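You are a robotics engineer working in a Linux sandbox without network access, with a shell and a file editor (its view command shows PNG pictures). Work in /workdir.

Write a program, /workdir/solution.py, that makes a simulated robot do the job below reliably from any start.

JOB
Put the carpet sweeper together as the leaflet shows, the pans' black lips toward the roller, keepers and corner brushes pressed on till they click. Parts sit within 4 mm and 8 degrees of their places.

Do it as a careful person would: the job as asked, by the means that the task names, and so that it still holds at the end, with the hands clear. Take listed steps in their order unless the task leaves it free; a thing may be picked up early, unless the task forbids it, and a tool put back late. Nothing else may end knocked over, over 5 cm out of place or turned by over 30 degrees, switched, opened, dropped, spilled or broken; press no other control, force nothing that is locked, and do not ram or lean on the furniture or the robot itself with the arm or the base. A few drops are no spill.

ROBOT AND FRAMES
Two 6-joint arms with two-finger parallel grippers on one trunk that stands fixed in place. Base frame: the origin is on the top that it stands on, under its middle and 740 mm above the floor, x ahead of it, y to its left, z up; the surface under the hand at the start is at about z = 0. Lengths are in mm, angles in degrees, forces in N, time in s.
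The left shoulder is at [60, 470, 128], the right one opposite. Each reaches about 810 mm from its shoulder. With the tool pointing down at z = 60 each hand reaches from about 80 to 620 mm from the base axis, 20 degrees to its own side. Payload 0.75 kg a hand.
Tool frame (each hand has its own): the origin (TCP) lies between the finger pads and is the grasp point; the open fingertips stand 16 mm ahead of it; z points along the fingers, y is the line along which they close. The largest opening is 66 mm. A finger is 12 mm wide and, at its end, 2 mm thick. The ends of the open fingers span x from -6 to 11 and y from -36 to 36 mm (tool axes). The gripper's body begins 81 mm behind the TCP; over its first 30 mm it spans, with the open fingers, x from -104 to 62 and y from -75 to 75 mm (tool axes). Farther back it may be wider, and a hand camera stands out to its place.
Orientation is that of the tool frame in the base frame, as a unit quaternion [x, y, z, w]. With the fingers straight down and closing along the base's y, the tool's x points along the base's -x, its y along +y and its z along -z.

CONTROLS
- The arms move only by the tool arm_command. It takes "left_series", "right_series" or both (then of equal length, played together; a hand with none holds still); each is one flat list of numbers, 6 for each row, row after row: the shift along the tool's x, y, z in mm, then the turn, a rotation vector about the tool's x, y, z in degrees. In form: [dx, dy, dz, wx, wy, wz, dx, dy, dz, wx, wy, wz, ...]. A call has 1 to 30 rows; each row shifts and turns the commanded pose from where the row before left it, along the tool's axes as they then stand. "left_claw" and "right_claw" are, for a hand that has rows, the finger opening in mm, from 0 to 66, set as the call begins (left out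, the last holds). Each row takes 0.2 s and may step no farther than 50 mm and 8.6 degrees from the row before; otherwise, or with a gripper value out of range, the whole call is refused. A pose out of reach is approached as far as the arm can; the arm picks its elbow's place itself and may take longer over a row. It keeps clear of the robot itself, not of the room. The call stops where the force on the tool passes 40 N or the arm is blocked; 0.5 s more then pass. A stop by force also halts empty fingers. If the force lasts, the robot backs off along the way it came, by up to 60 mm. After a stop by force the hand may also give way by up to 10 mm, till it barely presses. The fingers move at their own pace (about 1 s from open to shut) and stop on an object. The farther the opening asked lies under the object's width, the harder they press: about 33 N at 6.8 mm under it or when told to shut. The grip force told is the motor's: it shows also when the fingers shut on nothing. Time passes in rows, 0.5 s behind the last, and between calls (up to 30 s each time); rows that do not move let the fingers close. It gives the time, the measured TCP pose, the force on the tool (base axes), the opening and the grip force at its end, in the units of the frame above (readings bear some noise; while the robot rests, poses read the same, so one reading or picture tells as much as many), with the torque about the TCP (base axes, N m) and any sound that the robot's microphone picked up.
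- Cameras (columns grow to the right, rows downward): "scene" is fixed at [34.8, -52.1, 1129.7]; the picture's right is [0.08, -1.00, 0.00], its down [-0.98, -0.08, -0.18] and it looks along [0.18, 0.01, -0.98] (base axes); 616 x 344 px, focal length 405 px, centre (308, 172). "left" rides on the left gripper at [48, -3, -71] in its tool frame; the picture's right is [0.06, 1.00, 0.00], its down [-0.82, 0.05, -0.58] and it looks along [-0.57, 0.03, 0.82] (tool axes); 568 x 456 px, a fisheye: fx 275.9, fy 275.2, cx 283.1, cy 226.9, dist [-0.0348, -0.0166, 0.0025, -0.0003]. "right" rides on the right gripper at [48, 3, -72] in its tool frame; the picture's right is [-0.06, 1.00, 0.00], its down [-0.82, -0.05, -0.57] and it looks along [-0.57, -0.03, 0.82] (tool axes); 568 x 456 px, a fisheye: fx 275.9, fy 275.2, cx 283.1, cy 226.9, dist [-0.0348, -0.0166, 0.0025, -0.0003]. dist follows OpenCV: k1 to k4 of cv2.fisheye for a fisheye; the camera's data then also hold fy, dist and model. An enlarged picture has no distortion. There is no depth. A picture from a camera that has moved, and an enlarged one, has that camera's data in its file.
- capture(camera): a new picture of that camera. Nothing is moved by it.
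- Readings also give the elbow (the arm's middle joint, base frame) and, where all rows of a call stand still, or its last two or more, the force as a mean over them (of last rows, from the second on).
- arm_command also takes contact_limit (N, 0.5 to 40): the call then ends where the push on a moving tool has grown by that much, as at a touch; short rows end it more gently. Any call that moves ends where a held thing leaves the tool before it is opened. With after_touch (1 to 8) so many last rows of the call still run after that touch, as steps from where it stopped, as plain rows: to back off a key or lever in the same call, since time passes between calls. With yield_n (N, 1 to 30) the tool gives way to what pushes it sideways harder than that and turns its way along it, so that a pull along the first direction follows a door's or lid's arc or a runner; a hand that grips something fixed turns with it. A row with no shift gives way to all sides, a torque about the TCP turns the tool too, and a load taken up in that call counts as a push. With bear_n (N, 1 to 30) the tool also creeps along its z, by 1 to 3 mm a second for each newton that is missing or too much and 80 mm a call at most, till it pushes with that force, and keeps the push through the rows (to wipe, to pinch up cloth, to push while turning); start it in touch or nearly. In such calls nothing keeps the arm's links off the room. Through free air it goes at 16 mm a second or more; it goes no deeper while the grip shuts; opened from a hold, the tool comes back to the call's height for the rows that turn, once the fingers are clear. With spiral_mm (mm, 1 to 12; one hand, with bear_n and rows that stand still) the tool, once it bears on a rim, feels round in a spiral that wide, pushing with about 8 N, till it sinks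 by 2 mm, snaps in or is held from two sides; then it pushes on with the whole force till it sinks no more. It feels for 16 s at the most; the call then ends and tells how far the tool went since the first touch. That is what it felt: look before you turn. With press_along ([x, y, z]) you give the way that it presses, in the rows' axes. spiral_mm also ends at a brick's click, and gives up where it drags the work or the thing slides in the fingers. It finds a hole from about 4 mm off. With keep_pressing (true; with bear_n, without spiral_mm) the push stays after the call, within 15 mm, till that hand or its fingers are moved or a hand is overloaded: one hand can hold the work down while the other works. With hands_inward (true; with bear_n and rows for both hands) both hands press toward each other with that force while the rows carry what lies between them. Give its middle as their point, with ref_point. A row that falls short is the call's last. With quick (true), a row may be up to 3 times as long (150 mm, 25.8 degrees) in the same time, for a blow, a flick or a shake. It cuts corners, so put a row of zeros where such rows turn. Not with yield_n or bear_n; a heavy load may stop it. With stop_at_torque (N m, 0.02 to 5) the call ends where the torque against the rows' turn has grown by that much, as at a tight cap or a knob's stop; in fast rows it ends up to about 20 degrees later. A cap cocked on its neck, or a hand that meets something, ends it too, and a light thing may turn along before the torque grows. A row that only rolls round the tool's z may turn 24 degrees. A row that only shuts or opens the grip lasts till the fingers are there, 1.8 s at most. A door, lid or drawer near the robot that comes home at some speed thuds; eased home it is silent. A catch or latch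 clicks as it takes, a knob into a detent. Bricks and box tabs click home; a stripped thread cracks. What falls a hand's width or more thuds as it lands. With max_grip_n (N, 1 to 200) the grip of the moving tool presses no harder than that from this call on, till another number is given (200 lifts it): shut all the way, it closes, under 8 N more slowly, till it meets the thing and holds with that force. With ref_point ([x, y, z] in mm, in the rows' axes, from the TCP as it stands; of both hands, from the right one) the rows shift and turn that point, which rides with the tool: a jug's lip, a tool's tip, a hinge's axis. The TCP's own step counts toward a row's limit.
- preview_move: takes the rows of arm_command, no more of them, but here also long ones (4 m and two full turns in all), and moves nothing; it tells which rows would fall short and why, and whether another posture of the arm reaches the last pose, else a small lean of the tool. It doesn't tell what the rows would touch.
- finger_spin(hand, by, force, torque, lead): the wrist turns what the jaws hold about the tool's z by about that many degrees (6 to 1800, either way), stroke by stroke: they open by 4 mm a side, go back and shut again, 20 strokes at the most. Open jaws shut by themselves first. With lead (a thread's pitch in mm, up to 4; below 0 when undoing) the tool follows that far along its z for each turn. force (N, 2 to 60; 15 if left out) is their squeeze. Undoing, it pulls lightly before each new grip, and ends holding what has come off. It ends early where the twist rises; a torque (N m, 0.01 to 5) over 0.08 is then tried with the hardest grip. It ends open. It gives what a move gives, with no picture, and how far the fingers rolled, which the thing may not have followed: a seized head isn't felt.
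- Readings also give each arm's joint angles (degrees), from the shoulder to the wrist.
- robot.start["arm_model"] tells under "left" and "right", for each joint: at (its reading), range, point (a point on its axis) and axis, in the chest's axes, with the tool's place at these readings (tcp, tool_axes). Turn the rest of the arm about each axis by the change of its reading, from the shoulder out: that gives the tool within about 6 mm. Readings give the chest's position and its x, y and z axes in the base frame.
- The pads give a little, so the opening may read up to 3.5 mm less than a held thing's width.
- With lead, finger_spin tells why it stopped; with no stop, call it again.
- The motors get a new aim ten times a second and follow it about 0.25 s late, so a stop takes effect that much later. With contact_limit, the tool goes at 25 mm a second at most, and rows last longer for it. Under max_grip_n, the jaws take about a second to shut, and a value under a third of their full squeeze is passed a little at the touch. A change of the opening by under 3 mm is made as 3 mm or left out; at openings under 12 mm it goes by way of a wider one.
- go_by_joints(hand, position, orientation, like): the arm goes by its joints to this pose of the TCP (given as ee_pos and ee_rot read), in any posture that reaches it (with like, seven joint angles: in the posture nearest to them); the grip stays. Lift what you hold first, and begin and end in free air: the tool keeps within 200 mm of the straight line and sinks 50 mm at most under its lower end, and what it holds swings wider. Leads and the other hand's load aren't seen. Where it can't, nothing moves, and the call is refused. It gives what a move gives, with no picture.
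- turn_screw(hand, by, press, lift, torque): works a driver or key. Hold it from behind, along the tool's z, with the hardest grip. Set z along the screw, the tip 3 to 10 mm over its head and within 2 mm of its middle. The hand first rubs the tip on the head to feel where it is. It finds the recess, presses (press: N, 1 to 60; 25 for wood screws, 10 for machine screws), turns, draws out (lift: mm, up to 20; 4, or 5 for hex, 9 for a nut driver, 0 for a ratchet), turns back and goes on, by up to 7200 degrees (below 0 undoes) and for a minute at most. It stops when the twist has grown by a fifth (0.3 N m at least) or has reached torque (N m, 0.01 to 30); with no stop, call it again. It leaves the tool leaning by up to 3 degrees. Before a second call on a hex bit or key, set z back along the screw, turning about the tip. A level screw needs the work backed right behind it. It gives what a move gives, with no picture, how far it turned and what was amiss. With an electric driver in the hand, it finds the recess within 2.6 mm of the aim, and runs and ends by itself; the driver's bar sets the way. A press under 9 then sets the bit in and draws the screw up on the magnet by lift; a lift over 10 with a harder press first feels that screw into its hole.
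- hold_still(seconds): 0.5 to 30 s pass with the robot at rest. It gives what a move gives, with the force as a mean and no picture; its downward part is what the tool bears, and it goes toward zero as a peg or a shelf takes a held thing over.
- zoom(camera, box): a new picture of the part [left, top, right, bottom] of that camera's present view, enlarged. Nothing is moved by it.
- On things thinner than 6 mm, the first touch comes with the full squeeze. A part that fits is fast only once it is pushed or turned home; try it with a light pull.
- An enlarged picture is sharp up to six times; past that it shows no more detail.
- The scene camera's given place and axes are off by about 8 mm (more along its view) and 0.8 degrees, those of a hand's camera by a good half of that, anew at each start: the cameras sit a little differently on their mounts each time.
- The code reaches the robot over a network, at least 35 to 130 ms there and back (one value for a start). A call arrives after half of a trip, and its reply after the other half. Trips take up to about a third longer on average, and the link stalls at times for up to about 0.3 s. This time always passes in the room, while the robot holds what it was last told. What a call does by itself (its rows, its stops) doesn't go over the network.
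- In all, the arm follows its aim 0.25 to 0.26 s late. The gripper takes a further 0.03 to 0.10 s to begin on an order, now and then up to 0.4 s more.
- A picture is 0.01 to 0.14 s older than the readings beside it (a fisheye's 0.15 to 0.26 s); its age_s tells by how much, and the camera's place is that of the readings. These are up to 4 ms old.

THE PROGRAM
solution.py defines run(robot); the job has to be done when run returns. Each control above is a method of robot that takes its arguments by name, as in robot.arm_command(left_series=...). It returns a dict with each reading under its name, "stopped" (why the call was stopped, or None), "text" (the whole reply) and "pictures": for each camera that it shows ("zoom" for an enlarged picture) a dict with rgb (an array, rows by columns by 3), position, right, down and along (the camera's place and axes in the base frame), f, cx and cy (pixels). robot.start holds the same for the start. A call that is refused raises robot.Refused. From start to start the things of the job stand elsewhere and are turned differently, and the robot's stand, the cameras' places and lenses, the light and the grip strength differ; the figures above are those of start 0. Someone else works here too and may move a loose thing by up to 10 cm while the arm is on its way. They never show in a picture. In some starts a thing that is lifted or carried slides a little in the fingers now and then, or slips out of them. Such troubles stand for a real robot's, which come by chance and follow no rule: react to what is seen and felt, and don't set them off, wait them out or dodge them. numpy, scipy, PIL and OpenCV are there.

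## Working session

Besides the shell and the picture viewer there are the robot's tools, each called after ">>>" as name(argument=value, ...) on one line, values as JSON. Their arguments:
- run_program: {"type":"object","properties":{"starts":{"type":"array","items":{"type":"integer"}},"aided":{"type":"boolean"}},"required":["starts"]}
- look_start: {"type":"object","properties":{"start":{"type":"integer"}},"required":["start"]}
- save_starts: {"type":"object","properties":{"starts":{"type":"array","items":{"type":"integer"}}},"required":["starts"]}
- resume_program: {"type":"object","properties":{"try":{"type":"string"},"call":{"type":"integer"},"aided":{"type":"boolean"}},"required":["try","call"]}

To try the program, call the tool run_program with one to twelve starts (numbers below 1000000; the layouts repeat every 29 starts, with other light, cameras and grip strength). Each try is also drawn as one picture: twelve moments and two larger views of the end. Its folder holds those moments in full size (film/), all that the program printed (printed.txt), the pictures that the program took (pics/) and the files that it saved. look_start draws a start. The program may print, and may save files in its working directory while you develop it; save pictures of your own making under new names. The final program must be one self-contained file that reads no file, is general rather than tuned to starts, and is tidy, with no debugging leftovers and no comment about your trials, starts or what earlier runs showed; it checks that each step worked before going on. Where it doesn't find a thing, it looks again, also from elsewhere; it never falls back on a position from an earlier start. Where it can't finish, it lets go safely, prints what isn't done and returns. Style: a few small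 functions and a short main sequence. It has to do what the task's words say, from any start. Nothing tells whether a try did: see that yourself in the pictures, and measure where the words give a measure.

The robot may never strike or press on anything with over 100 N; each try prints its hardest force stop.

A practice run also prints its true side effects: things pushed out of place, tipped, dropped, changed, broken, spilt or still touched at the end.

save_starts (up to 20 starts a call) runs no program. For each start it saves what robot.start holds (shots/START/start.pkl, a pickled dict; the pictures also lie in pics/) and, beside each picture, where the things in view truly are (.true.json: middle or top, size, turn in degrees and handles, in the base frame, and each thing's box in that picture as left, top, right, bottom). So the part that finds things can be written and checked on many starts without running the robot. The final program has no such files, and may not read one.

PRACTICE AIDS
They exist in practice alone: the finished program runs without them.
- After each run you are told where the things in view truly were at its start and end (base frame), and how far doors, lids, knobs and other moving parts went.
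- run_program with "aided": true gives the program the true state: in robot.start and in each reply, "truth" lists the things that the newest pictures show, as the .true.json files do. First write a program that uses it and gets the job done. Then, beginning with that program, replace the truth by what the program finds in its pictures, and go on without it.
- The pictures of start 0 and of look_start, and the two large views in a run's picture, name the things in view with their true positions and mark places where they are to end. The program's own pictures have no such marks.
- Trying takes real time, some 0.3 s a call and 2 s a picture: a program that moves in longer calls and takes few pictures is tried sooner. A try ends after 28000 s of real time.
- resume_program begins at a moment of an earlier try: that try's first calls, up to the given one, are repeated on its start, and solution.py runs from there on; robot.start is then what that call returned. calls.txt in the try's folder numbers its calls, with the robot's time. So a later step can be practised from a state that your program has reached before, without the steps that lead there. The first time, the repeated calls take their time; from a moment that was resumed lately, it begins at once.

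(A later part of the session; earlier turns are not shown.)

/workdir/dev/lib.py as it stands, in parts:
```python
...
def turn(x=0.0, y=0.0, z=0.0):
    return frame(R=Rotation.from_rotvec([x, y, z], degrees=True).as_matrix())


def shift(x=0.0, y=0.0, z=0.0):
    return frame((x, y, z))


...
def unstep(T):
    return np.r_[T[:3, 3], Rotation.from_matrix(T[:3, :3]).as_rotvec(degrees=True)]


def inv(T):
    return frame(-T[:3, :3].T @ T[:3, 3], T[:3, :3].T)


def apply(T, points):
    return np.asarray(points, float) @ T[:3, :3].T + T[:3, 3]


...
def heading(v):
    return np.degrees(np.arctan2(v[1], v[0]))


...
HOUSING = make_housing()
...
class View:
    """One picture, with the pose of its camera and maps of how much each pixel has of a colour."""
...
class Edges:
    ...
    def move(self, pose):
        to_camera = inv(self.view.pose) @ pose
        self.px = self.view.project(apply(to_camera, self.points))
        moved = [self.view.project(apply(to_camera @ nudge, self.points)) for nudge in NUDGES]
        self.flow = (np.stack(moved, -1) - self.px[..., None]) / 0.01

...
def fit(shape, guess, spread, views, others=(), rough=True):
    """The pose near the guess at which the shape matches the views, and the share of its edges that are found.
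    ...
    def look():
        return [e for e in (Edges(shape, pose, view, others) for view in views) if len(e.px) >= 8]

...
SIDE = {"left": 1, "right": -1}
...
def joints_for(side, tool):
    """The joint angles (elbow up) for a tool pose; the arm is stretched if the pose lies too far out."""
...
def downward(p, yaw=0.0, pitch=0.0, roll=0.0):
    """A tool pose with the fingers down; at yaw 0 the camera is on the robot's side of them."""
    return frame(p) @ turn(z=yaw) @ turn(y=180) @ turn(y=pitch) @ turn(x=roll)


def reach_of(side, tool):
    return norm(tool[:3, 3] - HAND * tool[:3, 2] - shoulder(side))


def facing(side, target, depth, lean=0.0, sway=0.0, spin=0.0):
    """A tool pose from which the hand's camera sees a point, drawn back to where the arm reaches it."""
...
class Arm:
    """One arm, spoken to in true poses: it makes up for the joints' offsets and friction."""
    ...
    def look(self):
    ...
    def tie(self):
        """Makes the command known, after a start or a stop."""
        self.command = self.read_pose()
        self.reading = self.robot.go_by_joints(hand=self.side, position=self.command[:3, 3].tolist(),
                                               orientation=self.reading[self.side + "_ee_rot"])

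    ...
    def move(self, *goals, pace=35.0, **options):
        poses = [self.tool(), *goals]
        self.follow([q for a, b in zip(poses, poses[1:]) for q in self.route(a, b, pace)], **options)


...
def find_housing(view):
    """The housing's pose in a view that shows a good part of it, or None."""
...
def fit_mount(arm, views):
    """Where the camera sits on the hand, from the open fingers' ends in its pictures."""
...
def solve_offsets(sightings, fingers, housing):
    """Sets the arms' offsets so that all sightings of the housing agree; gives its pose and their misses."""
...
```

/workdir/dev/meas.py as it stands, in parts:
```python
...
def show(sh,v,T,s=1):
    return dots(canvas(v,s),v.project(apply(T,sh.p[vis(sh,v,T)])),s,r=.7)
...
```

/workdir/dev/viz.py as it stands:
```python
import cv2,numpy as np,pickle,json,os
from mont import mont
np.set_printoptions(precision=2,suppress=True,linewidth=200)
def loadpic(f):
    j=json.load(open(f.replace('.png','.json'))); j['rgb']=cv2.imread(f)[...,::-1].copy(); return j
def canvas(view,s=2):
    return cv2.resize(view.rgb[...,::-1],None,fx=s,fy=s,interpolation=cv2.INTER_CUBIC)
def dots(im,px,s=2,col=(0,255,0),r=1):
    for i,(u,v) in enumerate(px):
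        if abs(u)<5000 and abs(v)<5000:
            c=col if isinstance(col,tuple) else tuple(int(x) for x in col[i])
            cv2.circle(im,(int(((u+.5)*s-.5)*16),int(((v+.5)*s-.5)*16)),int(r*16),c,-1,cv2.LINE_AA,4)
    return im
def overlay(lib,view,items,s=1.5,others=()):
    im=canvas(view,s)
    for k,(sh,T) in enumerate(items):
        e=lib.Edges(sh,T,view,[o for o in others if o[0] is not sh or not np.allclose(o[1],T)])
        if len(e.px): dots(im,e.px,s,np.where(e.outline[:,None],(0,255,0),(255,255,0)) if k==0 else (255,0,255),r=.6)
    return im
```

View /workdir/start0/pics/000_scene.png

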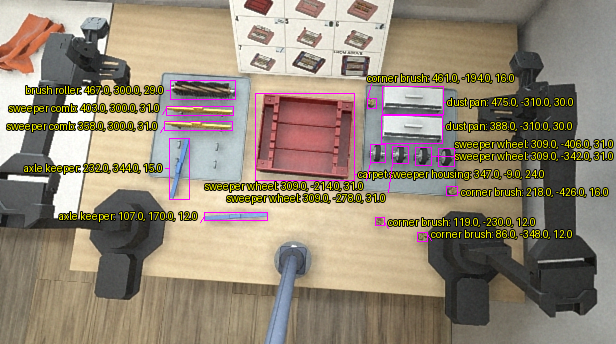

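```bash
cd /workdir; python3 -c "
import json
j=json.load(open('shots/0/pics/000_scene.true.json'))
for t in j['things']: print(t)
print({k:v for k,v in j.items() if k!='things'})
"; ls runs; cat dev/mont.py; cat dev/meas.py; cat dev/m_p.py
```

```text
{'name': 'carpet sweeper housing', 'centre': [347.0, -9.0, 24.0], 'size': [260.0, 228.0, 47.0], 'yaw': -91.0, 'tilt': 0, 'foot_top_z': [0.0, 47.0], 'box': [255, 93, 354, 180]}
{'name': 'brush roller', 'centre': [467.0, 300.0, 29.0], 'size': [190.0, 43.0, 43.0], 'yaw': -90.0, 'tilt': 11, 'foot_top_z': [4.0, 54.0], 'box': [170, 80, 235, 99]}
{'name': 'sweeper comb', 'centre': [403.0, 300.0, 31.0], 'size': [190.0, 5.0, 49.0], 'yaw': -90.0, 'tilt': 0, 'foot_top_z': [6.0, 55.0], 'box': [166, 106, 233, 115]}
{'name': 'dust pan', 'centre': [475.0, -310.0, 30.0], 'size': [165.0, 62.0, 52.0], 'yaw': -90.0, 'tilt': 0, 'foot_top_z': [4.0, 56.0], 'box': [382, 86, 443, 114]}
{'name': 'sweeper wheel', 'centre': [309.0, -214.0, 31.0], 'size': [42.0, 50.0, 50.0], 'yaw': -90.0, 'tilt': 11, 'foot_top_z': [2.0, 60.0], 'box': [370, 144, 385, 162]}
{'name': 'sweeper wheel', 'centre': [309.0, -278.0, 31.0], 'size': [42.0, 50.0, 50.0], 'yaw': -90.0, 'tilt': 11, 'foot_top_z': [2.0, 60.0], 'box': [392, 146, 408, 163]}
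{'name': 'sweeper comb', 'centre': [358.0, 300.0, 31.0], 'size': [190.0, 5.0, 49.0], 'yaw': -90.0, 'tilt': 0, 'foot_top_z': [6.0, 55.0], 'box': [164, 121, 232, 130]}
{'name': 'dust pan', 'centre': [388.0, -310.0, 30.0], 'size': [165.0, 62.0, 52.0], 'yaw': -90.0, 'tilt': 0, 'foot_top_z': [4.0, 56.0], 'box': [381, 115, 442, 143]}
{'name': 'sweeper wheel', 'centre': [309.0, -342.0, 31.0], 'size': [42.0, 50.0, 50.0], 'yaw': -90.0, 'tilt': 11, 'foot_top_z': [2.0, 60.0], 'box': [415, 147, 431, 165]}
{'name': 'sweeper wheel', 'centre': [309.0, -406.0, 31.0], 'size': [42.0, 50.0, 50.0], 'yaw': -90.0, 'tilt': 11, 'foot_top_z': [2.0, 60.0], 'box': [438, 148, 454, 166]}
{'name': 'axle keeper', 'centre': [107.0, 170.0, 12.0], 'size': [12.0, 176.0, 23.0], 'yaw': 7.0, 'tilt': 0, 'foot_top_z': [0.0, 23.0], 'box': [204, 212, 267, 220]}
{'name': 'corner brush', 'centre': [119.0, -230.0, 12.0], 'size': [23.0, 23.0, 23.0], 'yaw': -152.0, 'tilt': 0, 'foot_top_z': [0.0, 23.0], 'box': [375, 217, 384, 225]}
{'name': 'corner brush', 'centre': [218.0, -426.0, 16.0], 'size': [23.0, 23.0, 23.0], 'yaw': -1.0, 'tilt': 0, 'foot_top_z': [4.0, 27.0], 'box': [446, 186, 457, 195]}
{'name': 'axle keeper', 'centre': [232.0, 344.0, 15.0], 'size': [12.0, 176.0, 23.0], 'yaw': 82.0, 'tilt': 1, 'foot_top_z': [2.0, 27.0], 'box': [169, 138, 189, 199]}
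{'name': 'corner brush', 'centre': [461.0, -194.0, 16.0], 'size': [23.0, 23.0, 23.0], 'yaw': 106.0, 'tilt': 0, 'foot_top_z': [4.0, 27.0], 'box': [367, 98, 376, 108]}
{'name': 'corner brush', 'centre': [86.0, -348.0, 12.0], 'size': [23.0, 23.0, 23.0], 'yaw': 110.0, 'tilt': 0, 'foot_top_z': [0.0, 23.0], 'box': [417, 232, 427, 241]}
{'time_s': 0.0}
002_start1
004_start0
005_start0
006_start0
007_start0
008_start0
008_start1
008_start8
009_start1
009_start8
010_start1
010_start8
011_start1
011_start8
012_start1
013_start1
013_start8
014_start1
014_start8
import sys,cv2,numpy as np
def mont(ims,cols,out,scale=1.0,labels=None):
    ims=[cv2.imread(i) if isinstance(i,str) else i for i in ims]
    ims=[cv2.resize(i,None,fx=scale,fy=scale,interpolation=cv2.INTER_CUBIC if scale>1 else cv2.INTER_AREA) for i in ims]
    h=max(i.shape[0] for i in ims); w=max(i.shape[1] for i in ims)
    rows=(len(ims)+cols-1)//cols
    M=np.zeros((rows*h,cols*w,3),np.uint8)
    for k,i in enumerate(ims):
        if i.ndim==2: i=cv2.cvtColor(i,cv2.COLOR_GRAY2BGR)
        r,c=divmod(k,cols); M[r*h:r*h+i.shape[0],c*w:c*w+i.shape[1]]=i
        if labels: cv2.putText(M,str(labels[k]),(c*w+3,r*h+14),0,0.45,(0,255,255),1)
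    cv2.imwrite(out,M)
if __name__=='__main__':
    fs=sys.argv[4:]
    mont(fs,int(sys.argv[2]),sys.argv[1],float(sys.argv[3]),[f.split('/')[-1] for f in fs])
# dimension measuring by joint fit of model parameters and per-picture poses (gradient only)
import sys; sys.path.insert(0,'/workdir/dev')
from p1_geom import *
from viz import *
from scipy.optimize import least_squares
class V:
    def __init__(s,pic):
        s.rgb=pic['rgb']; s.f=np.array([pic['f'],pic.get('fy',pic['f'])]); s.c=np.array([pic['cx'],pic['cy']])-.5; s.dist=pic.get('dist')
        u,_,v=np.linalg.svd(np.array([pic['right'],pic['down'],pic['along']]).T); s.T=frame(pic['position'],u@v)
        s.img=cv2.GaussianBlur(np.sqrt(s.rgb.astype('f')/255+.02),(0,0),.8)
    def project(s,P):
        if s.dist is None: return P[:,:2]/np.maximum(P[:,2:],1)*s.f+s.c
        r=np.maximum(norm(P[:,:2]),1e-9);th=np.arctan2(r,P[:,2]);td=th*np.polyval([*s.dist[::-1],1],th**2)
        return P[:,:2]*(td/r)[:,None]*s.f+s.c
def vis(sh,v,T):
    eye=inv(T)[:3,3]; d=unit(eye-sh.p); fa=(d*sh.a).sum(1); fb=(d*sh.b).sum(1)
    ok=np.where(sh.sharp,(fa>.05)|(fb>.05),fa*fb<0)
    px=v.project(apply(T,sh.p)); h,w=v.rgb.shape[:2]
    ok&=(px[:,0]>3)&(px[:,0]<w-3)&(px[:,1]>3)&(px[:,1]<h-3)
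    i=np.flatnonzero(ok); return i[~sh.hides(sh.p[i],eye)]
def match(sh,v,T,R):
    i=vis(sh,v,T); px=v.project(apply(T,sh.p[i])); t=unit(v.project(apply(T,sh.p[i]+.1*sh.t[i]))-px); n=t[:,::-1]*[1,-1]
    o=np.arange(-R-1,R+1.01,.5); S=0
    for k in (-2,0,2):
        q=(px[:,None]+n[:,None]*o[:,None]+k*t[:,None]).astype('f'); S=S+cv2.remap(v.img,q[...,0],q[...,1],cv2.INTER_LINEAR,borderMode=cv2.BORDER_REPLICATE)/3
    g=norm(S[:,2:]-S[:,:-2]); o=o[1:-1]
    pk=(g[:,1:-1]>=g[:,2:])&(g[:,1:-1]>g[:,:-2]); sc=pk*np.sqrt(g[:,1:-1])*np.exp(-.5*(o[1:-1]/(R*.7))**2)
    k=sc.argmax(1)+1; r=np.arange(len(k)); a,b,c=g[r,k-1],g[r,k],g[r,k+1]
    off=o[k]+.25*(a-c)/np.minimum(a-2*b+c,-1e-9); ok=(sc.max(1)>0)&(b>.012)
    return i[ok],(px+n*off[:,None])[ok],n[ok],off[ok]
def fitpose(sh,v,T,Rs):
    for R in Rs:
        i,q,n,off=match(sh,v,T,R)
        r=least_squares(lambda d:np.r_[((v.project(apply(T@step(d),sh.p[i]))-q)*n).sum(1),d*.1],np.zeros(6),loss='cauchy',f_scale=max(.5,R/5)); T=T@step(r.x)
    return T
def edgefit(make,par,free,views,Ts,Rs):
    for R in Rs:
        sh=make(par)
        verts=np.vstack(sh.solids)
        # derivative of edge points by parameters through their two planes
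        dP=[]
        for k in free:
            s2=make({**par,k:par[k]+.013}); 
            from scipy.spatial import cKDTree
            d,j=cKDTree(np.c_[s2.p,s2.a+s2.b]).query(np.c_[sh.p,sh.a+sh.b]); e=s2.p[j]-sh.p; e-=sh.t*(e*sh.t).sum(1)[:,None]; e[norm(e)>.05]=0
            dP.append(e/.013)
        dP=np.array(dP); M=[match(sh,v,T,R) for v,T in zip(views,Ts)]; nf=len(free)
        def res(x):
            P=sh.p+np.tensordot(x[:nf],dP,1); out=[x[:nf]*.3,x[nf:]*.05]
            for k,(v,T,(i,q,n,off)) in enumerate(zip(views,Ts,M)):
                out.append(((v.project(apply(T@step(x[nf+6*k:nf+6*k+6]),P[i]))-q)*n).sum(1))
            return np.concatenate(out)
        r=least_squares(res,np.zeros(nf+6*len(views)),loss='cauchy',f_scale=max(.5,R/5),max_nfev=12)
        par={**par,**{k:par[k]+x for k,x in zip(free,r.x)}}; Ts=[T@step(r.x[nf+6*k:nf+6*k+6]) for k,T in enumerate(Ts)]
        print(R,np.median(abs(r.fun)).round(2),{k:round(float(par[k]),2) for k in free})
    return par,Ts
def show(sh,v,T,s=1):
    return dots(canvas(v,s),v.project(apply(T,sh.p[vis(sh,v,T)])),s,r=.7)
def pnp(v,T,P,px):
    r=least_squares(lambda d:np.r_[(v.project(apply(T@step(d),P))-px).ravel(),d*.05],np.zeros(6)); return T@step(r.x)
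import lib,glob,sys
from meas import *
def G(p): return type('',(),p)
# all parts: long axis = y, origin: top centre at given z; frame z as on the holder
def comb(p):
    g=G(p); return dict(yellow=[box((-g.t,g.t),(-95,95),(g.b0,g.b1)),box((-g.tt,g.tt),(-g.tl,g.tl),(g.b1,24.5)),box((-g.ht,g.ht),(-g.hl,g.hl),(g.h0,g.b0))])
def keeper(p):
    g=G(p); return dict(blue=[box((-g.w,g.w),(-88,88),(g.b0,g.b1)),box((-g.tt,g.tt),(-g.tl,g.tl),(g.b1,11.5))]+mirrored(rod(2,[(g.p0,g.pr),(g.b0,g.pr)],12)+[0,80,0]))
def pan(p):
    g=G(p); return dict(white=[box((g.x0,g.x1),(-82.5,82.5),(g.z1-g.th,g.z1)),box((g.t0,g.t1),(-g.tl,g.tl),(g.z1,26)),box((g.x1-2,g.x1),(-82.5,82.5),(g.z0,g.z1-g.th)),
      box((g.x0,g.x1-2),(82.5-g.sw,82.5),(g.z0,g.z1-g.th)),box((g.x0,g.x1-2),(-82.5,-82.5+g.sw),(g.z0,g.z1-g.th))],dark=[box((g.s0,g.s1),(-g.sl,g.sl),(g.z1,g.z1+.3))])
def wheel(p):
    g=G(p); return dict(dark=[rod(1,[(-g.w,g.r2),(-g.w2,25),(g.w2,25),(g.w,g.r2)],32)],white=[rod(1,[(-g.dw,g.dr),(g.dw,g.dr)],32),rod(1,[(-g.hw,g.hr2),(-g.hw2,g.hr),(g.hw2,g.hr),(g.hw,g.hr2)])],steel=[rod(1,[(-21,g.ar),(21,g.ar)])])
def roller(p):
    g=G(p); return dict(steel=[rod(1,[(-g.cw,g.cr2),(-g.cw2,g.cr),(g.cw2,g.cr),(g.cw,g.cr2)]),rod(1,[(-95,g.ar),(95,g.ar)])],dark=[rod(1,[(-g.bw,21.5),(g.bw,21.5)])])
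def brush(p):
    g=G(p); return dict(green=[rod(2,[(-11.5,g.r),(g.z,g.r)])],steel=[rod(2,[(g.z,g.r1),(11.5,g.r2)])])
D='runs/007_start0/pics/'; Z=sorted(glob.glob(D+'*zoom.png'))
eL=shift(8,-10,0); eR=shift(0,0,0)
jobs=dict(
 comb=(comb,dict(t=2.5,b0=-6,b1=11,tt=2.6,tl=16,ht=1.5,hl=80,h0=-24.5),[(7,shift(403,300,31)),(7,shift(358,300,31)),(8,shift(403,300,31)),(8,shift(358,300,31)),(9,shift(403,300,31)),(9,shift(358,300,31))],eL),
 keeper=(keeper,dict(w=6,b0=-4,b1=1,tt=4.5,tl=17,p0=-11.5,pr=2.8),[(10,shift(232,344,15)@turn(z=82)),(11,shift(107,170,12)@turn(z=7)),(12,shift(107,170,12)@turn(z=7))],eL),
 pan=(pan,dict(x0=-31,x1=31,z1=12,th=2,t0=-4,t1=4,tl=25,z0=-26,sw=2,s0=-29,s1=-19,sl=80),[(13,shift(388,-310,30)),(16,shift(388,-310,30)),(16,shift(475,-310,30)),(17,shift(388,-310,30)),(17,shift(475,-310,30))],eR),
 wheel=(wheel,dict(w=7,w2=5.5,r2=23.5,dw=7.5,dr=17,hw=14,hw2=12,hr=7.5,hr2=5.5,ar=3),[(14,shift(309,-406,31)),(15,shift(309,-342,31)),(13,shift(309,-278,31)),(13,shift(309,-214,31)),(16,shift(309,-278,31)),(16,shift(309,-342,31))],eR),
 brush=(brush,dict(r=11,z=0,r1=10,r2=11.5),[(18,shift(119,-230,12)),(19,shift(119,-230,12))],eR))
ims=[]
for name in sys.argv[1:]:
    f,par,obs,e=jobs[name]; make=lambda p:Shape(1.51,**f(p)); sh=lib.Shape(2,**f(par)); views=[];Ts=[]
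    for k,T in obs:
        pic=loadpic(Z[k]); lv=lib.View(pic,np.zeros(2)); best=None
        for t in range(6):
            T1,q=lib.fit(sh,e@T@step(RNG.normal(size=6)*[6,6,2,0,0,0]),[7,7,5,2,2,2],[lv])
            if best is None or q>best[1]: best=T1,q
        T1,q=best; print(unstep(inv(T)@T1),q); v=V(pic); views.append(v); Ts.append(inv(v.T)@T1)
    par,Ts=edgefit(make,par,list(par),views,Ts,[8,6,4,3,2])
    pickle.dump((par,Ts),open(f'out/{name}.pkl','wb'))
    sh=Shape(3,**f(par)); d={}
    for (k,_),v,T in zip(obs,views,Ts):
        d.setdefault(k,canvas(v,1)); dots(d[k],v.project(apply(T,sh.p[vis(sh,v,T)])),1,(0,0,255),.7)
    ims+=list(d.values())[:3]
mont(ims,3,'out/a.png')
```

```bash
cd /workdir; ls runs/007_start0/pics | grep png | tr '\n' ' '; python3 dev/mont.py out/a.png 3 0.9 shots/0/pics/000_left.png shots/0/pics/000_right.png shots/3/pics/000_left.png; cat dev/build.sh; cat dev/t13.py | head -40
```

```text
000_left.png 000_right.png 000_scene.png 004_scene.png 006_left.png 007_zoom.png 009_left.png 010_zoom.png 012_left.png 013_zoom.png 016_left.png 017_zoom.png 019_left.png 020_zoom.png 022_left.png 023_zoom.png 026_left.png 027_zoom.png 030_left.png 031_zoom.png 034_left.png 035_zoom.png 037_left.png 038_zoom.png 041_left.png 042_zoom.png 044_left.png 045_zoom.png 048_left.png 049_zoom.png 053_right.png 054_zoom.png 056_right.png 057_zoom.png 060_right.png 061_zoom.png 063_right.png 064_zoom.png 067_right.png 068_zoom.png 070_right.png 071_zoom.png 074_right.png 075_zoom.png #!/bin/bash
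cd /workdir/dev; cat p[0-9]_*.py > lib.py
from lib import *
from viz import *
import time
class R: pass
for run in ('008_start0','008_start1','008_start8'):
    st,log=pickle.load(open(f'../runs/{run}/log.pkl','rb')); r=R(); r.start=st
    for h in SIDE:
        a=Arm(r,h); V=[View(l[4]['pictures'][h]) for l in log if l[0]=='cal' and l[1]==h]; t=time.time()
        for vs in ([View(st['pictures'][h])],V[:2],V[2:5]):
            T,q=fit_mount(a,vs); print(run,h,unstep(T),round(q,2))
for s in range(40):
    st=pickle.load(open(f'../shots/{s}/start.pkl','rb')); T=find_housing(View(st['pictures']['scene'])); t=[t for t in json.load(open(f'../shots/{s}/pics/000_scene.true.json'))['things'] if 'housing' in t['name']]
    print(s,None if T is None or not t else unstep(inv(shift(*t[0]['centre'][:2])@turn(z=t[0]['yaw']+90))@T).round(),end='; ')
```

View /workdir/out/a.png

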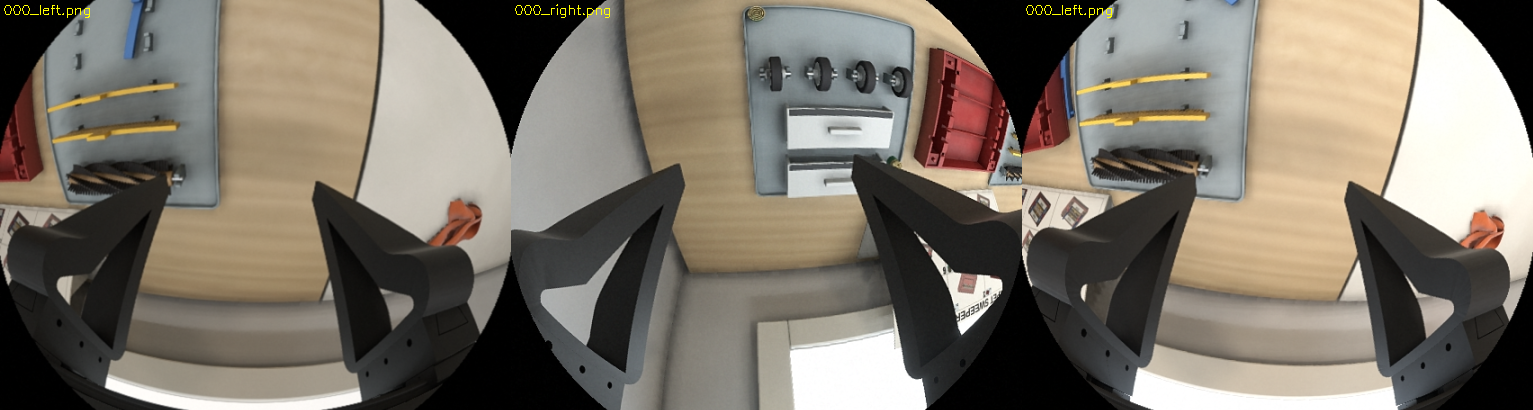

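```bash
cd /workdir; df -h . | tail -1; cat > dev/lay.py <<'E'
import json,glob,numpy as np,cv2
def truth(s):
    seen=[]
    for f in sorted(glob.glob(f'/workdir/shots/{s}/pics/*.true.json')):
        for t in json.load(open(f))['things']:
            if not any(t['name']==u['name'] and t['centre']==u['centre'] for u in seen): seen.append(t)
    return seen
if __name__=='__main__':
    im=np.full((800,1400,3),255,np.uint8); P=lambda x,y:(int(700-y),int(720-x))
    col={'hou':(0,0,255),'rol':(0,0,0),'com':(0,200,255),'pan':(150,150,150),'whe':(80,80,0),'kee':(255,0,0),'cor':(0,160,0)}
    for s in range(29):
        T=truth(s); 
        if len(T)!=16: print(s,len(T))
        for t in T:
            k=[k for k in col if k in t['name']][0]; c=t['centre']
            b=cv2.boxPoints(((c[0],c[1]),(t['size'][0],t['size'][1]),t['yaw']))
            cv2.polylines(im,[np.array([P(*p) for p in b])],True,col[k],1)
            if k in('cor','kee') or k=='pan' and abs(t['yaw']+90)>3: cv2.putText(im,str(s),P(c[0],c[1]+8),0,.33,col[k],1)
    for x,y,r in((0,0,45),(60,470,100),(60,-470,100)): cv2.circle(im,P(x,y),r,(0,0,0),2)
    cv2.imwrite('/workdir/out/a.png',im)
E
python3 dev/lay.py
```

```text
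/dev/vda        252G  1.9G   80G   3% /
```

View /workdir/out/a.png

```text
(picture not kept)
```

```bash
cd /workdir; cat runs/014_start1/calls.txt | head -8 | cut -c1-200; ls runs/014_start1; export OMP_NUM_THREADS=1 OPENBLAS_NUM_THREADS=1; cat > dev/t14.py <<'E'
from lib import *
np.set_printoptions(precision=0,suppress=True,linewidth=200)
CAL=[(15,0,0,200),(30,15,-45,140),(5,-15,-95,130),(0,0,-40,100),(5,15,20,140),(30,0,80,130),(20,-20,30,190)]
for side in SIDE:
  for H in ([347,-9,30],[265,-124,30],[362,54,30]):
    print(side,H)
    for l,s,p,d in CAL:
        T=facing(side,np.array(H,float),d,l,s*SIDE[side],p*SIDE[side]); print('  ',joints_for(side,T),T[:3,3])
E
cd dev; ./build.sh; python3 t14.py | head -24
```

```text
1 0.9 s go_by_joints
2 3.9 s arm_command
3 4.7 s go_by_joints
4 6.2 s arm_command
5 9.8 s arm_command
6 11.2 s arm_command
7 12.2 s arm_command
8 16.3 s arm_command
calls.txt
film
film.png
log.pkl
pics
printed.txt
solution.py
left [347, -9, 30]
   [-59.  23.  60.  -0.  82.   0.] [328.  23. 227.]
   [-45.  14.  93. -28.  51. -13.] [358.  64. 150.]
   [ -67.   32.   58.   16.   87. -104.] [311.  13. 159.]
   [-58.  35.  57.  -0.  88. -39.] [335.  29. 130.]
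   [-50.  31.  58. -16.  89.  30.] [352.  44. 167.]
   [-61.  10.  98.   2.  41.  77.] [302.  37. 144.]
   [-77.  22.  69.  26.  77.   6.] [261.  -5. 200.]
left [265, -124, 30]
   [-71.  24.  58.   0.  83.   0.] [232. -27. 227.]
   [-59.  27.  73. -25.  56. -20.] [290. -55. 150.]
   [ -79.   32.   58.   16.   87. -104.] [212. -29. 159.]
   [-70.  35.  57.  -0.  88. -39.] [239. -18. 130.]
   [-62.  31.  58. -16.  89.  30.] [258.  -7. 167.]
   [-73.  23.  79.   1.  48.  78.] [231. -70. 144.]
   [-87.  30.  56.  25.  81.   9.] [170. -69. 200.]
left [362, 54, 30]
   [-54.  13.  75.  -0.  77.  -0.] [340.  84. 227.]
   [-39.   6. 104. -30.  49. -10.] [366. 127. 150.]
   [ -62.   27.   66.   16.   84. -105.] [339.  53. 159.]
   [-53.  35.  57.  -0.  88. -39.] [374.  54. 130.]
   [-45.  31.  58. -16.  89.  30.] [389.  71. 167.]
   [-56.   2. 109.   2.  39.  76.] [313.  96. 144.]
   [-73.  13.  82.  27.  74.   2.] [276.  51. 200.]
```

```bash
cd /workdir; cat >> dev/p6_cal.py <<'E'


SIGHTS = [(15, 0, 0, 200), (30, 15, -45, 140), (5, -15, -95, 130), (0, 0, -40, 110), (5, 15, 20, 140),
          (30, 0, 80, 130), (20, -20, 30, 190)]  # lean, sway, spin and depth of the looks at the housing


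def sight_housing(arm, housing):
    """Looks at the housing from several sides; gives the sightings and where the fingers show."""
    sightings, views, sign = [], [], SIDE[arm.side]
    for lean, sway, spin, depth in SIGHTS:
        arm.move(facing(arm.side, apply(housing, [0, 0, 30]), depth, lean, sign * sway, sign * spin))
        views.append(arm.look())
        pose, share = fit(HOUSING, housing, [20, 20, 12, 3, 3, 4], views[-1:])
        if share > 0.5:
            sightings.append((arm, views[-1].read_joints, inv(views[-1].pose) @ pose))
            housing = shift(*pose[:2, 3]) @ turn(z=heading(pose[:2, 0]))
    return sightings, fit_mount(arm, views[::2])[0]
E
cat > dev/hooks.py <<'E'
"""dev only: numbers the pictures, logs fits and truth."""
import sys,pickle,time
sys.path.insert(0,'/workdir/dev')
import numpy as np
np.set_printoptions(precision=2,suppress=True,linewidth=200)
LOG=dict(views={},fits=[],truth={},calls=[],notes=[])
class Tap:
    def __init__(s,robot): s._r=robot; s.n=0; s.start=robot.start; s.Refused=robot.Refused; s.mark(robot.start); s.last=robot.start
    def mark(s,r):
        for k,p in r.get('pictures',{}).items(): p['id']=f'{s.n:03d}_{k}'
        if r.get('truth'): LOG['truth'][s.n]=r['truth']
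    def __getattr__(s,name):
        f=getattr(s._r,name)
        def call(**k):
            r=f(**k); s.n+=1; s.mark(r)
            LOG['calls'].append((s.n,name,{a:b for a,b in k.items() if 'series' not in a},{a:b for a,b in r.items() if a not in('pictures','truth')}))
            if 'time' in r: s.last=r
            return r
        return call
def install(lib,robot):
    tap=Tap(robot); init=lib.View.__init__; fit=lib.fit; LOG['tap']=None
    def vinit(v,p,*a): init(v,p,*a); v.id=p.get('id')
    lib.View.__init__=vinit
    def name(sh):
        for k,v in vars(lib).items():
            if v is sh: return k
            if getattr(v,'shape',None) is sh: return k
            if isinstance(v,dict):
                for kk,vv in v.items():
                    if vv is sh or getattr(vv,'shape',None) is sh: return kk
    def lfit(shape,guess,spread,views,*a,**k):
        T,q=fit(shape,guess,spread,views,*a,**k)
        LOG['fits'].append(dict(n=tap.n,shape=name(shape),guess=guess,spread=spread,pose=T,share=q,views=[(v.id,v.pose,getattr(v,'tool',None),getattr(v,'opening',None),v.cast) for v in views]))
        return T,q
    lib.fit=lfit
    if hasattr(lib,'Arm'):
        pv=lib.Arm.place_view
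        def lpv(a,v):
            r=pv(a,v); LOG['views'][v.id]=dict(pose=v.pose,tool=v.tool,opening=v.opening,cast=v.cast,q=v.read_joints,side=a.side); return r
        lib.Arm.place_view=lpv
    return tap
def save(**k): LOG.update(k); pickle.dump(LOG,open('log.pkl','wb'))
E
cat > solution.py <<'E'
import sys; sys.path.insert(0,'/workdir/dev')
import hooks,lib
from lib import *
def run(robot):
    robot=hooks.install(lib,robot)
    A={h:Arm(robot,h) for h in SIDE}
    home={h:downward([330,s*400,230]) for h,s in SIDE.items()}
    for h,a in A.items(): a.tie(); a.move(home[h])
    H=find_housing(View(robot.capture(camera='scene')['pictures']['scene'])); H=shift(*H[:2,3])@turn(z=heading(H[:2,0]))
    S=[];F={}
    for h,a in A.items():
        s,F[a]=sight_housing(a,H); S+=s; a.move(home[h])
    H,m=solve_offsets(S,F,H); print(unstep(H)[[0,1,5]],m.round(1),[a.offsets.round(1) for a in A.values()])
    robot.capture(camera='scene')
    for h,a in A.items():
        s=SIDE[h]
        for p,yaw in (((420,450,280),0),((400,200,260),0),((160,130,280),0),((130,230,280),0),((240,450,290),0)):
            a.move(downward(np.array(p)*[1,s,1],yaw)); a.look()
        a.move(home[h])
    hooks.save(S=[(a.side,q,T) for a,q,T in S],F={a.side:f for a,f in F.items()},H=H,arms={h:(a.offsets,a.mount,a.camera) for h,a in A.items()})
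E
dev/build.sh; cd dev; python3 -c "
from lib import *
np.set_printoptions(precision=0,suppress=True)
for p in ((420,450,280),(400,200,260),(160,130,280),(130,230,280),(240,450,290)): print(joints_for('left',downward(p)),reach_of('left',downward(p)))"
```

```text
[ -3.   1.  79.   0. 100.  -3.] 503.6793523661656
[-38.  16.  62.   0. 102. -38.] 546.3743130858185
[-74.  -0.  80.   0. 100. -74.] 499.29238928707895
[-74. -20. 100.   0.  99. -74.] 431.5007415984357
[ -6. -32. 107.   0. 105.  -6.] 404.50820758051367
```

>>> run_program(starts=[0,3,28], aided=true)

```text
start 0: the program ran to its end; ended at 88 s after 58 calls; force stops 0; side effects: none; picture: runs/015_start0/film.png
truly, at the start (base frame, mm): carpet sweeper housing middle [347.0, -9.0, 24.0], turned -91.0 degrees; brush roller middle [467.0, 300.0, 29.0], turned -90.0 degrees; sweeper comb middle [403.0, 300.0, 31.0], turned -90.0 degrees; dust pan middle [475.0, -310.0, 30.0], turned -90.0 degrees; sweeper wheel middle [309.0, -214.0, 31.0], turned -90.0 degrees; sweeper wheel middle [309.0, -278.0, 31.0], turned -90.0 degrees; sweeper comb middle [358.0, 300.0, 31.0], turned -90.0 degrees; dust pan middle [388.0, -310.0, 30.0], turned -90.0 degrees; sweeper wheel middle [309.0, -342.0, 31.0], turned -90.0 degrees; sweeper wheel middle [309.0, -406.0, 31.0], turned -90.0 degrees; axle keeper middle [107.0, 170.0, 12.0], turned 7.0 degrees; corner brush middle [119.0, -230.0, 12.0], turned -152.0 degrees; corner brush middle [218.0, -426.0, 16.0], turned -1.0 degrees; axle keeper middle [232.0, 344.0, 15.0], turned 82.0 degrees; corner brush middle [461.0, -194.0, 16.0], turned 106.0 degrees; corner brush middle [86.0, -348.0, 12.0], turned 110.0 degrees
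truly, at the end (base frame, mm): carpet sweeper housing middle [347.0, -9.0, 24.0], turned -91.0 degrees; brush roller middle [467.0, 300.0, 29.0], turned -90.0 degrees; sweeper comb middle [403.0, 300.0, 31.0], turned -90.0 degrees; dust pan middle [475.0, -310.0, 30.0], turned -90.0 degrees; sweeper wheel middle [309.0, -214.0, 31.0], turned -90.0 degrees; sweeper wheel middle [309.0, -278.0, 31.0], turned -90.0 degrees; sweeper comb middle [358.0, 300.0, 31.0], turned -90.0 degrees; dust pan middle [388.0, -310.0, 30.0], turned -90.0 degrees; sweeper wheel middle [309.0, -342.0, 31.0], turned -90.0 degrees; sweeper wheel middle [309.0, -406.0, 31.0], turned -90.0 degrees; axle keeper middle [107.0, 170.0, 12.0], turned 7.0 degrees; corner brush middle [119.0, -230.0, 12.0], turned -152.0 degrees; corner brush middle [218.0, -426.0, 16.0], turned -1.0 degrees; axle keeper middle [232.0, 344.0, 15.0], turned 82.0 degrees; corner brush middle [461.0, -194.0, 16.0], turned 106.0 degrees; corner brush middle [86.0, -348.0, 12.0], turned 110.0 degrees
[351.49  -2.4   -0.45] [1.  1.3 0.7 0.8 1.8 1.1 1.1 0.6 0.5 0.6 0.7 0.8 0.9 0.6] [array([ 1.4, -0.4,  0.4, -0.2,  1.3,  1.8]), array([ 0.3,  0.2, -0.7,  2.1, -2.4, -0.9])]

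start 3: the program ran to its end; ended at 85 s after 58 calls; force stops 0; side effects: none; picture: runs/015_start3/film.png
truly, at the start (base frame, mm): carpet sweeper housing middle [328.0, -4.0, 24.0], turned -87.0 degrees; brush roller middle [467.0, 300.0, 29.0], turned -90.0 degrees; sweeper comb middle [403.0, 300.0, 31.0], turned -90.0 degrees; dust pan middle [475.0, -310.0, 30.0], turned -90.0 degrees; sweeper wheel middle [309.0, -214.0, 31.0], turned -90.0 degrees; sweeper wheel middle [309.0, -278.0, 31.0], turned -90.0 degrees; sweeper comb middle [358.0, 300.0, 31.0], turned -90.0 degrees; dust pan middle [388.0, -310.0, 30.0], turned -90.0 degrees; sweeper wheel middle [309.0, -342.0, 31.0], turned -90.0 degrees; sweeper wheel middle [309.0, -406.0, 31.0], turned -90.0 degrees; axle keeper middle [311.0, 140.0, 6.0], turned -86.0 degrees; corner brush middle [137.0, -35.0, 12.0], turned -93.0 degrees; corner brush middle [173.0, -390.0, 12.0], turned -67.0 degrees; axle keeper middle [215.0, 346.0, 15.0], turned 139.0 degrees; corner brush middle [357.0, -514.0, 12.0], turned -20.0 degrees; corner brush middle [132.0, -221.0, 12.0], turned -168.0 degrees
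truly, at the end (base frame, mm): carpet sweeper housing middle [328.0, -4.0, 24.0], turned -87.0 degrees; brush roller middle [467.0, 300.0, 29.0], turned -90.0 degrees; sweeper comb middle [403.0, 300.0, 31.0], turned -90.0 degrees; dust pan middle [475.0, -310.0, 30.0], turned -90.0 degrees; sweeper wheel middle [309.0, -214.0, 31.0], turned -90.0 degrees; sweeper wheel middle [309.0, -278.0, 31.0], turned -90.0 degrees; sweeper comb middle [358.0, 300.0, 31.0], turned -90.0 degrees; dust pan middle [388.0, -310.0, 30.0], turned -90.0 degrees; sweeper wheel middle [309.0, -342.0, 31.0], turned -90.0 degrees; sweeper wheel middle [309.0, -406.0, 31.0], turned -90.0 degrees; axle keeper middle [311.0, 140.0, 6.0], turned -86.0 degrees; corner brush middle [137.0, -35.0, 12.0], turned -93.0 degrees; corner brush middle [173.0, -390.0, 12.0], turned -67.0 degrees; axle keeper middle [215.0, 346.0, 15.0], turned 139.0 degrees; corner brush middle [357.0, -514.0, 12.0], turned -20.0 degrees; corner brush middle [132.0, -221.0, 12.0], turned -168.0 degrees
[343.88  -9.04   2.75] [0.7 3.7 2.7 2.9 3.2 3.4 3.9 0.6 2.6 1.6 2.2 2.1 2.3 1.4] [array([ 1.6,  1.5, -2.5, -1.7,  0.5,  0. ]), array([-0.5,  0.9, -1.2, -2.9, -0.1,  1.2])]

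start 28: the program ran to its end; ended at 86 s after 58 calls; force stops 0; side effects: none; picture: runs/015_start28/film.png
truly, at the start (base frame, mm): carpet sweeper housing middle [335.0, 48.0, 24.0], turned -94.0 degrees; brush roller middle [468.0, 350.0, 29.0], turned -90.0 degrees; sweeper comb middle [403.0, 350.0, 31.0], turned -90.0 degrees; dust pan middle [475.0, -260.0, 30.0], turned -90.0 degrees; sweeper wheel middle [309.0, -164.0, 31.0], turned -90.0 degrees; sweeper wheel middle [309.0, -228.0, 31.0], turned -90.0 degrees; sweeper comb middle [358.0, 350.0, 31.0], turned -90.0 degrees; dust pan middle [388.0, -260.0, 30.0], turned -90.0 degrees; sweeper wheel middle [309.0, -292.0, 31.0], turned -90.0 degrees; sweeper wheel middle [309.0, -356.0, 31.0], turned -90.0 degrees; axle keeper middle [170.0, 351.0, 6.0], turned 175.0 degrees; corner brush middle [241.0, -193.0, 16.0], turned -33.0 degrees; corner brush middle [102.0, -135.0, 12.0], turned -127.0 degrees; axle keeper middle [251.0, 350.0, 18.0], turned 0.0 degrees; corner brush middle [343.0, -455.0, 12.0], turned -148.0 degrees; corner brush middle [603.0, -237.0, 12.0], turned 123.0 degrees
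truly, at the end (base frame, mm): carpet sweeper housing middle [335.0, 48.0, 24.0], turned -94.0 degrees; brush roller middle [468.0, 350.0, 29.0], turned -90.0 degrees; sweeper comb middle [403.0, 350.0, 31.0], turned -90.0 degrees; dust pan middle [475.0, -260.0, 30.0], turned -90.0 degrees; sweeper wheel middle [309.0, -164.0, 31.0], turned -90.0 degrees; sweeper wheel middle [309.0, -228.0, 31.0], turned -90.0 degrees; sweeper comb middle [358.0, 350.0, 31.0], turned -90.0 degrees; dust pan middle [388.0, -260.0, 30.0], turned -90.0 degrees; sweeper wheel middle [309.0, -292.0, 31.0], turned -90.0 degrees; sweeper wheel middle [309.0, -356.0, 31.0], turned -90.0 degrees; axle keeper middle [170.0, 351.0, 6.0], turned 175.0 degrees; corner brush middle [241.0, -193.0, 16.0], turned -33.0 degrees; corner brush middle [102.0, -135.0, 12.0], turned -127.0 degrees; axle keeper middle [251.0, 350.0, 18.0], turned 0.0 degrees; corner brush middle [343.0, -455.0, 12.0], turned -148.0 degrees; corner brush middle [603.0, -237.0, 12.0], turned 123.0 degrees
[334.76  51.58  -3.85] [0.5 1.2 1.2 1.5 1.1 1.9 1.4 0.9 2.8 2.2 2.5 2.9 2.3 3.4] [array([ 1.1, -0.2,  0.3, -0.9,  1.4,  2.1]), array([-0.4,  1.7, -2.6, -1.4,  4. , -0.5])]
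```

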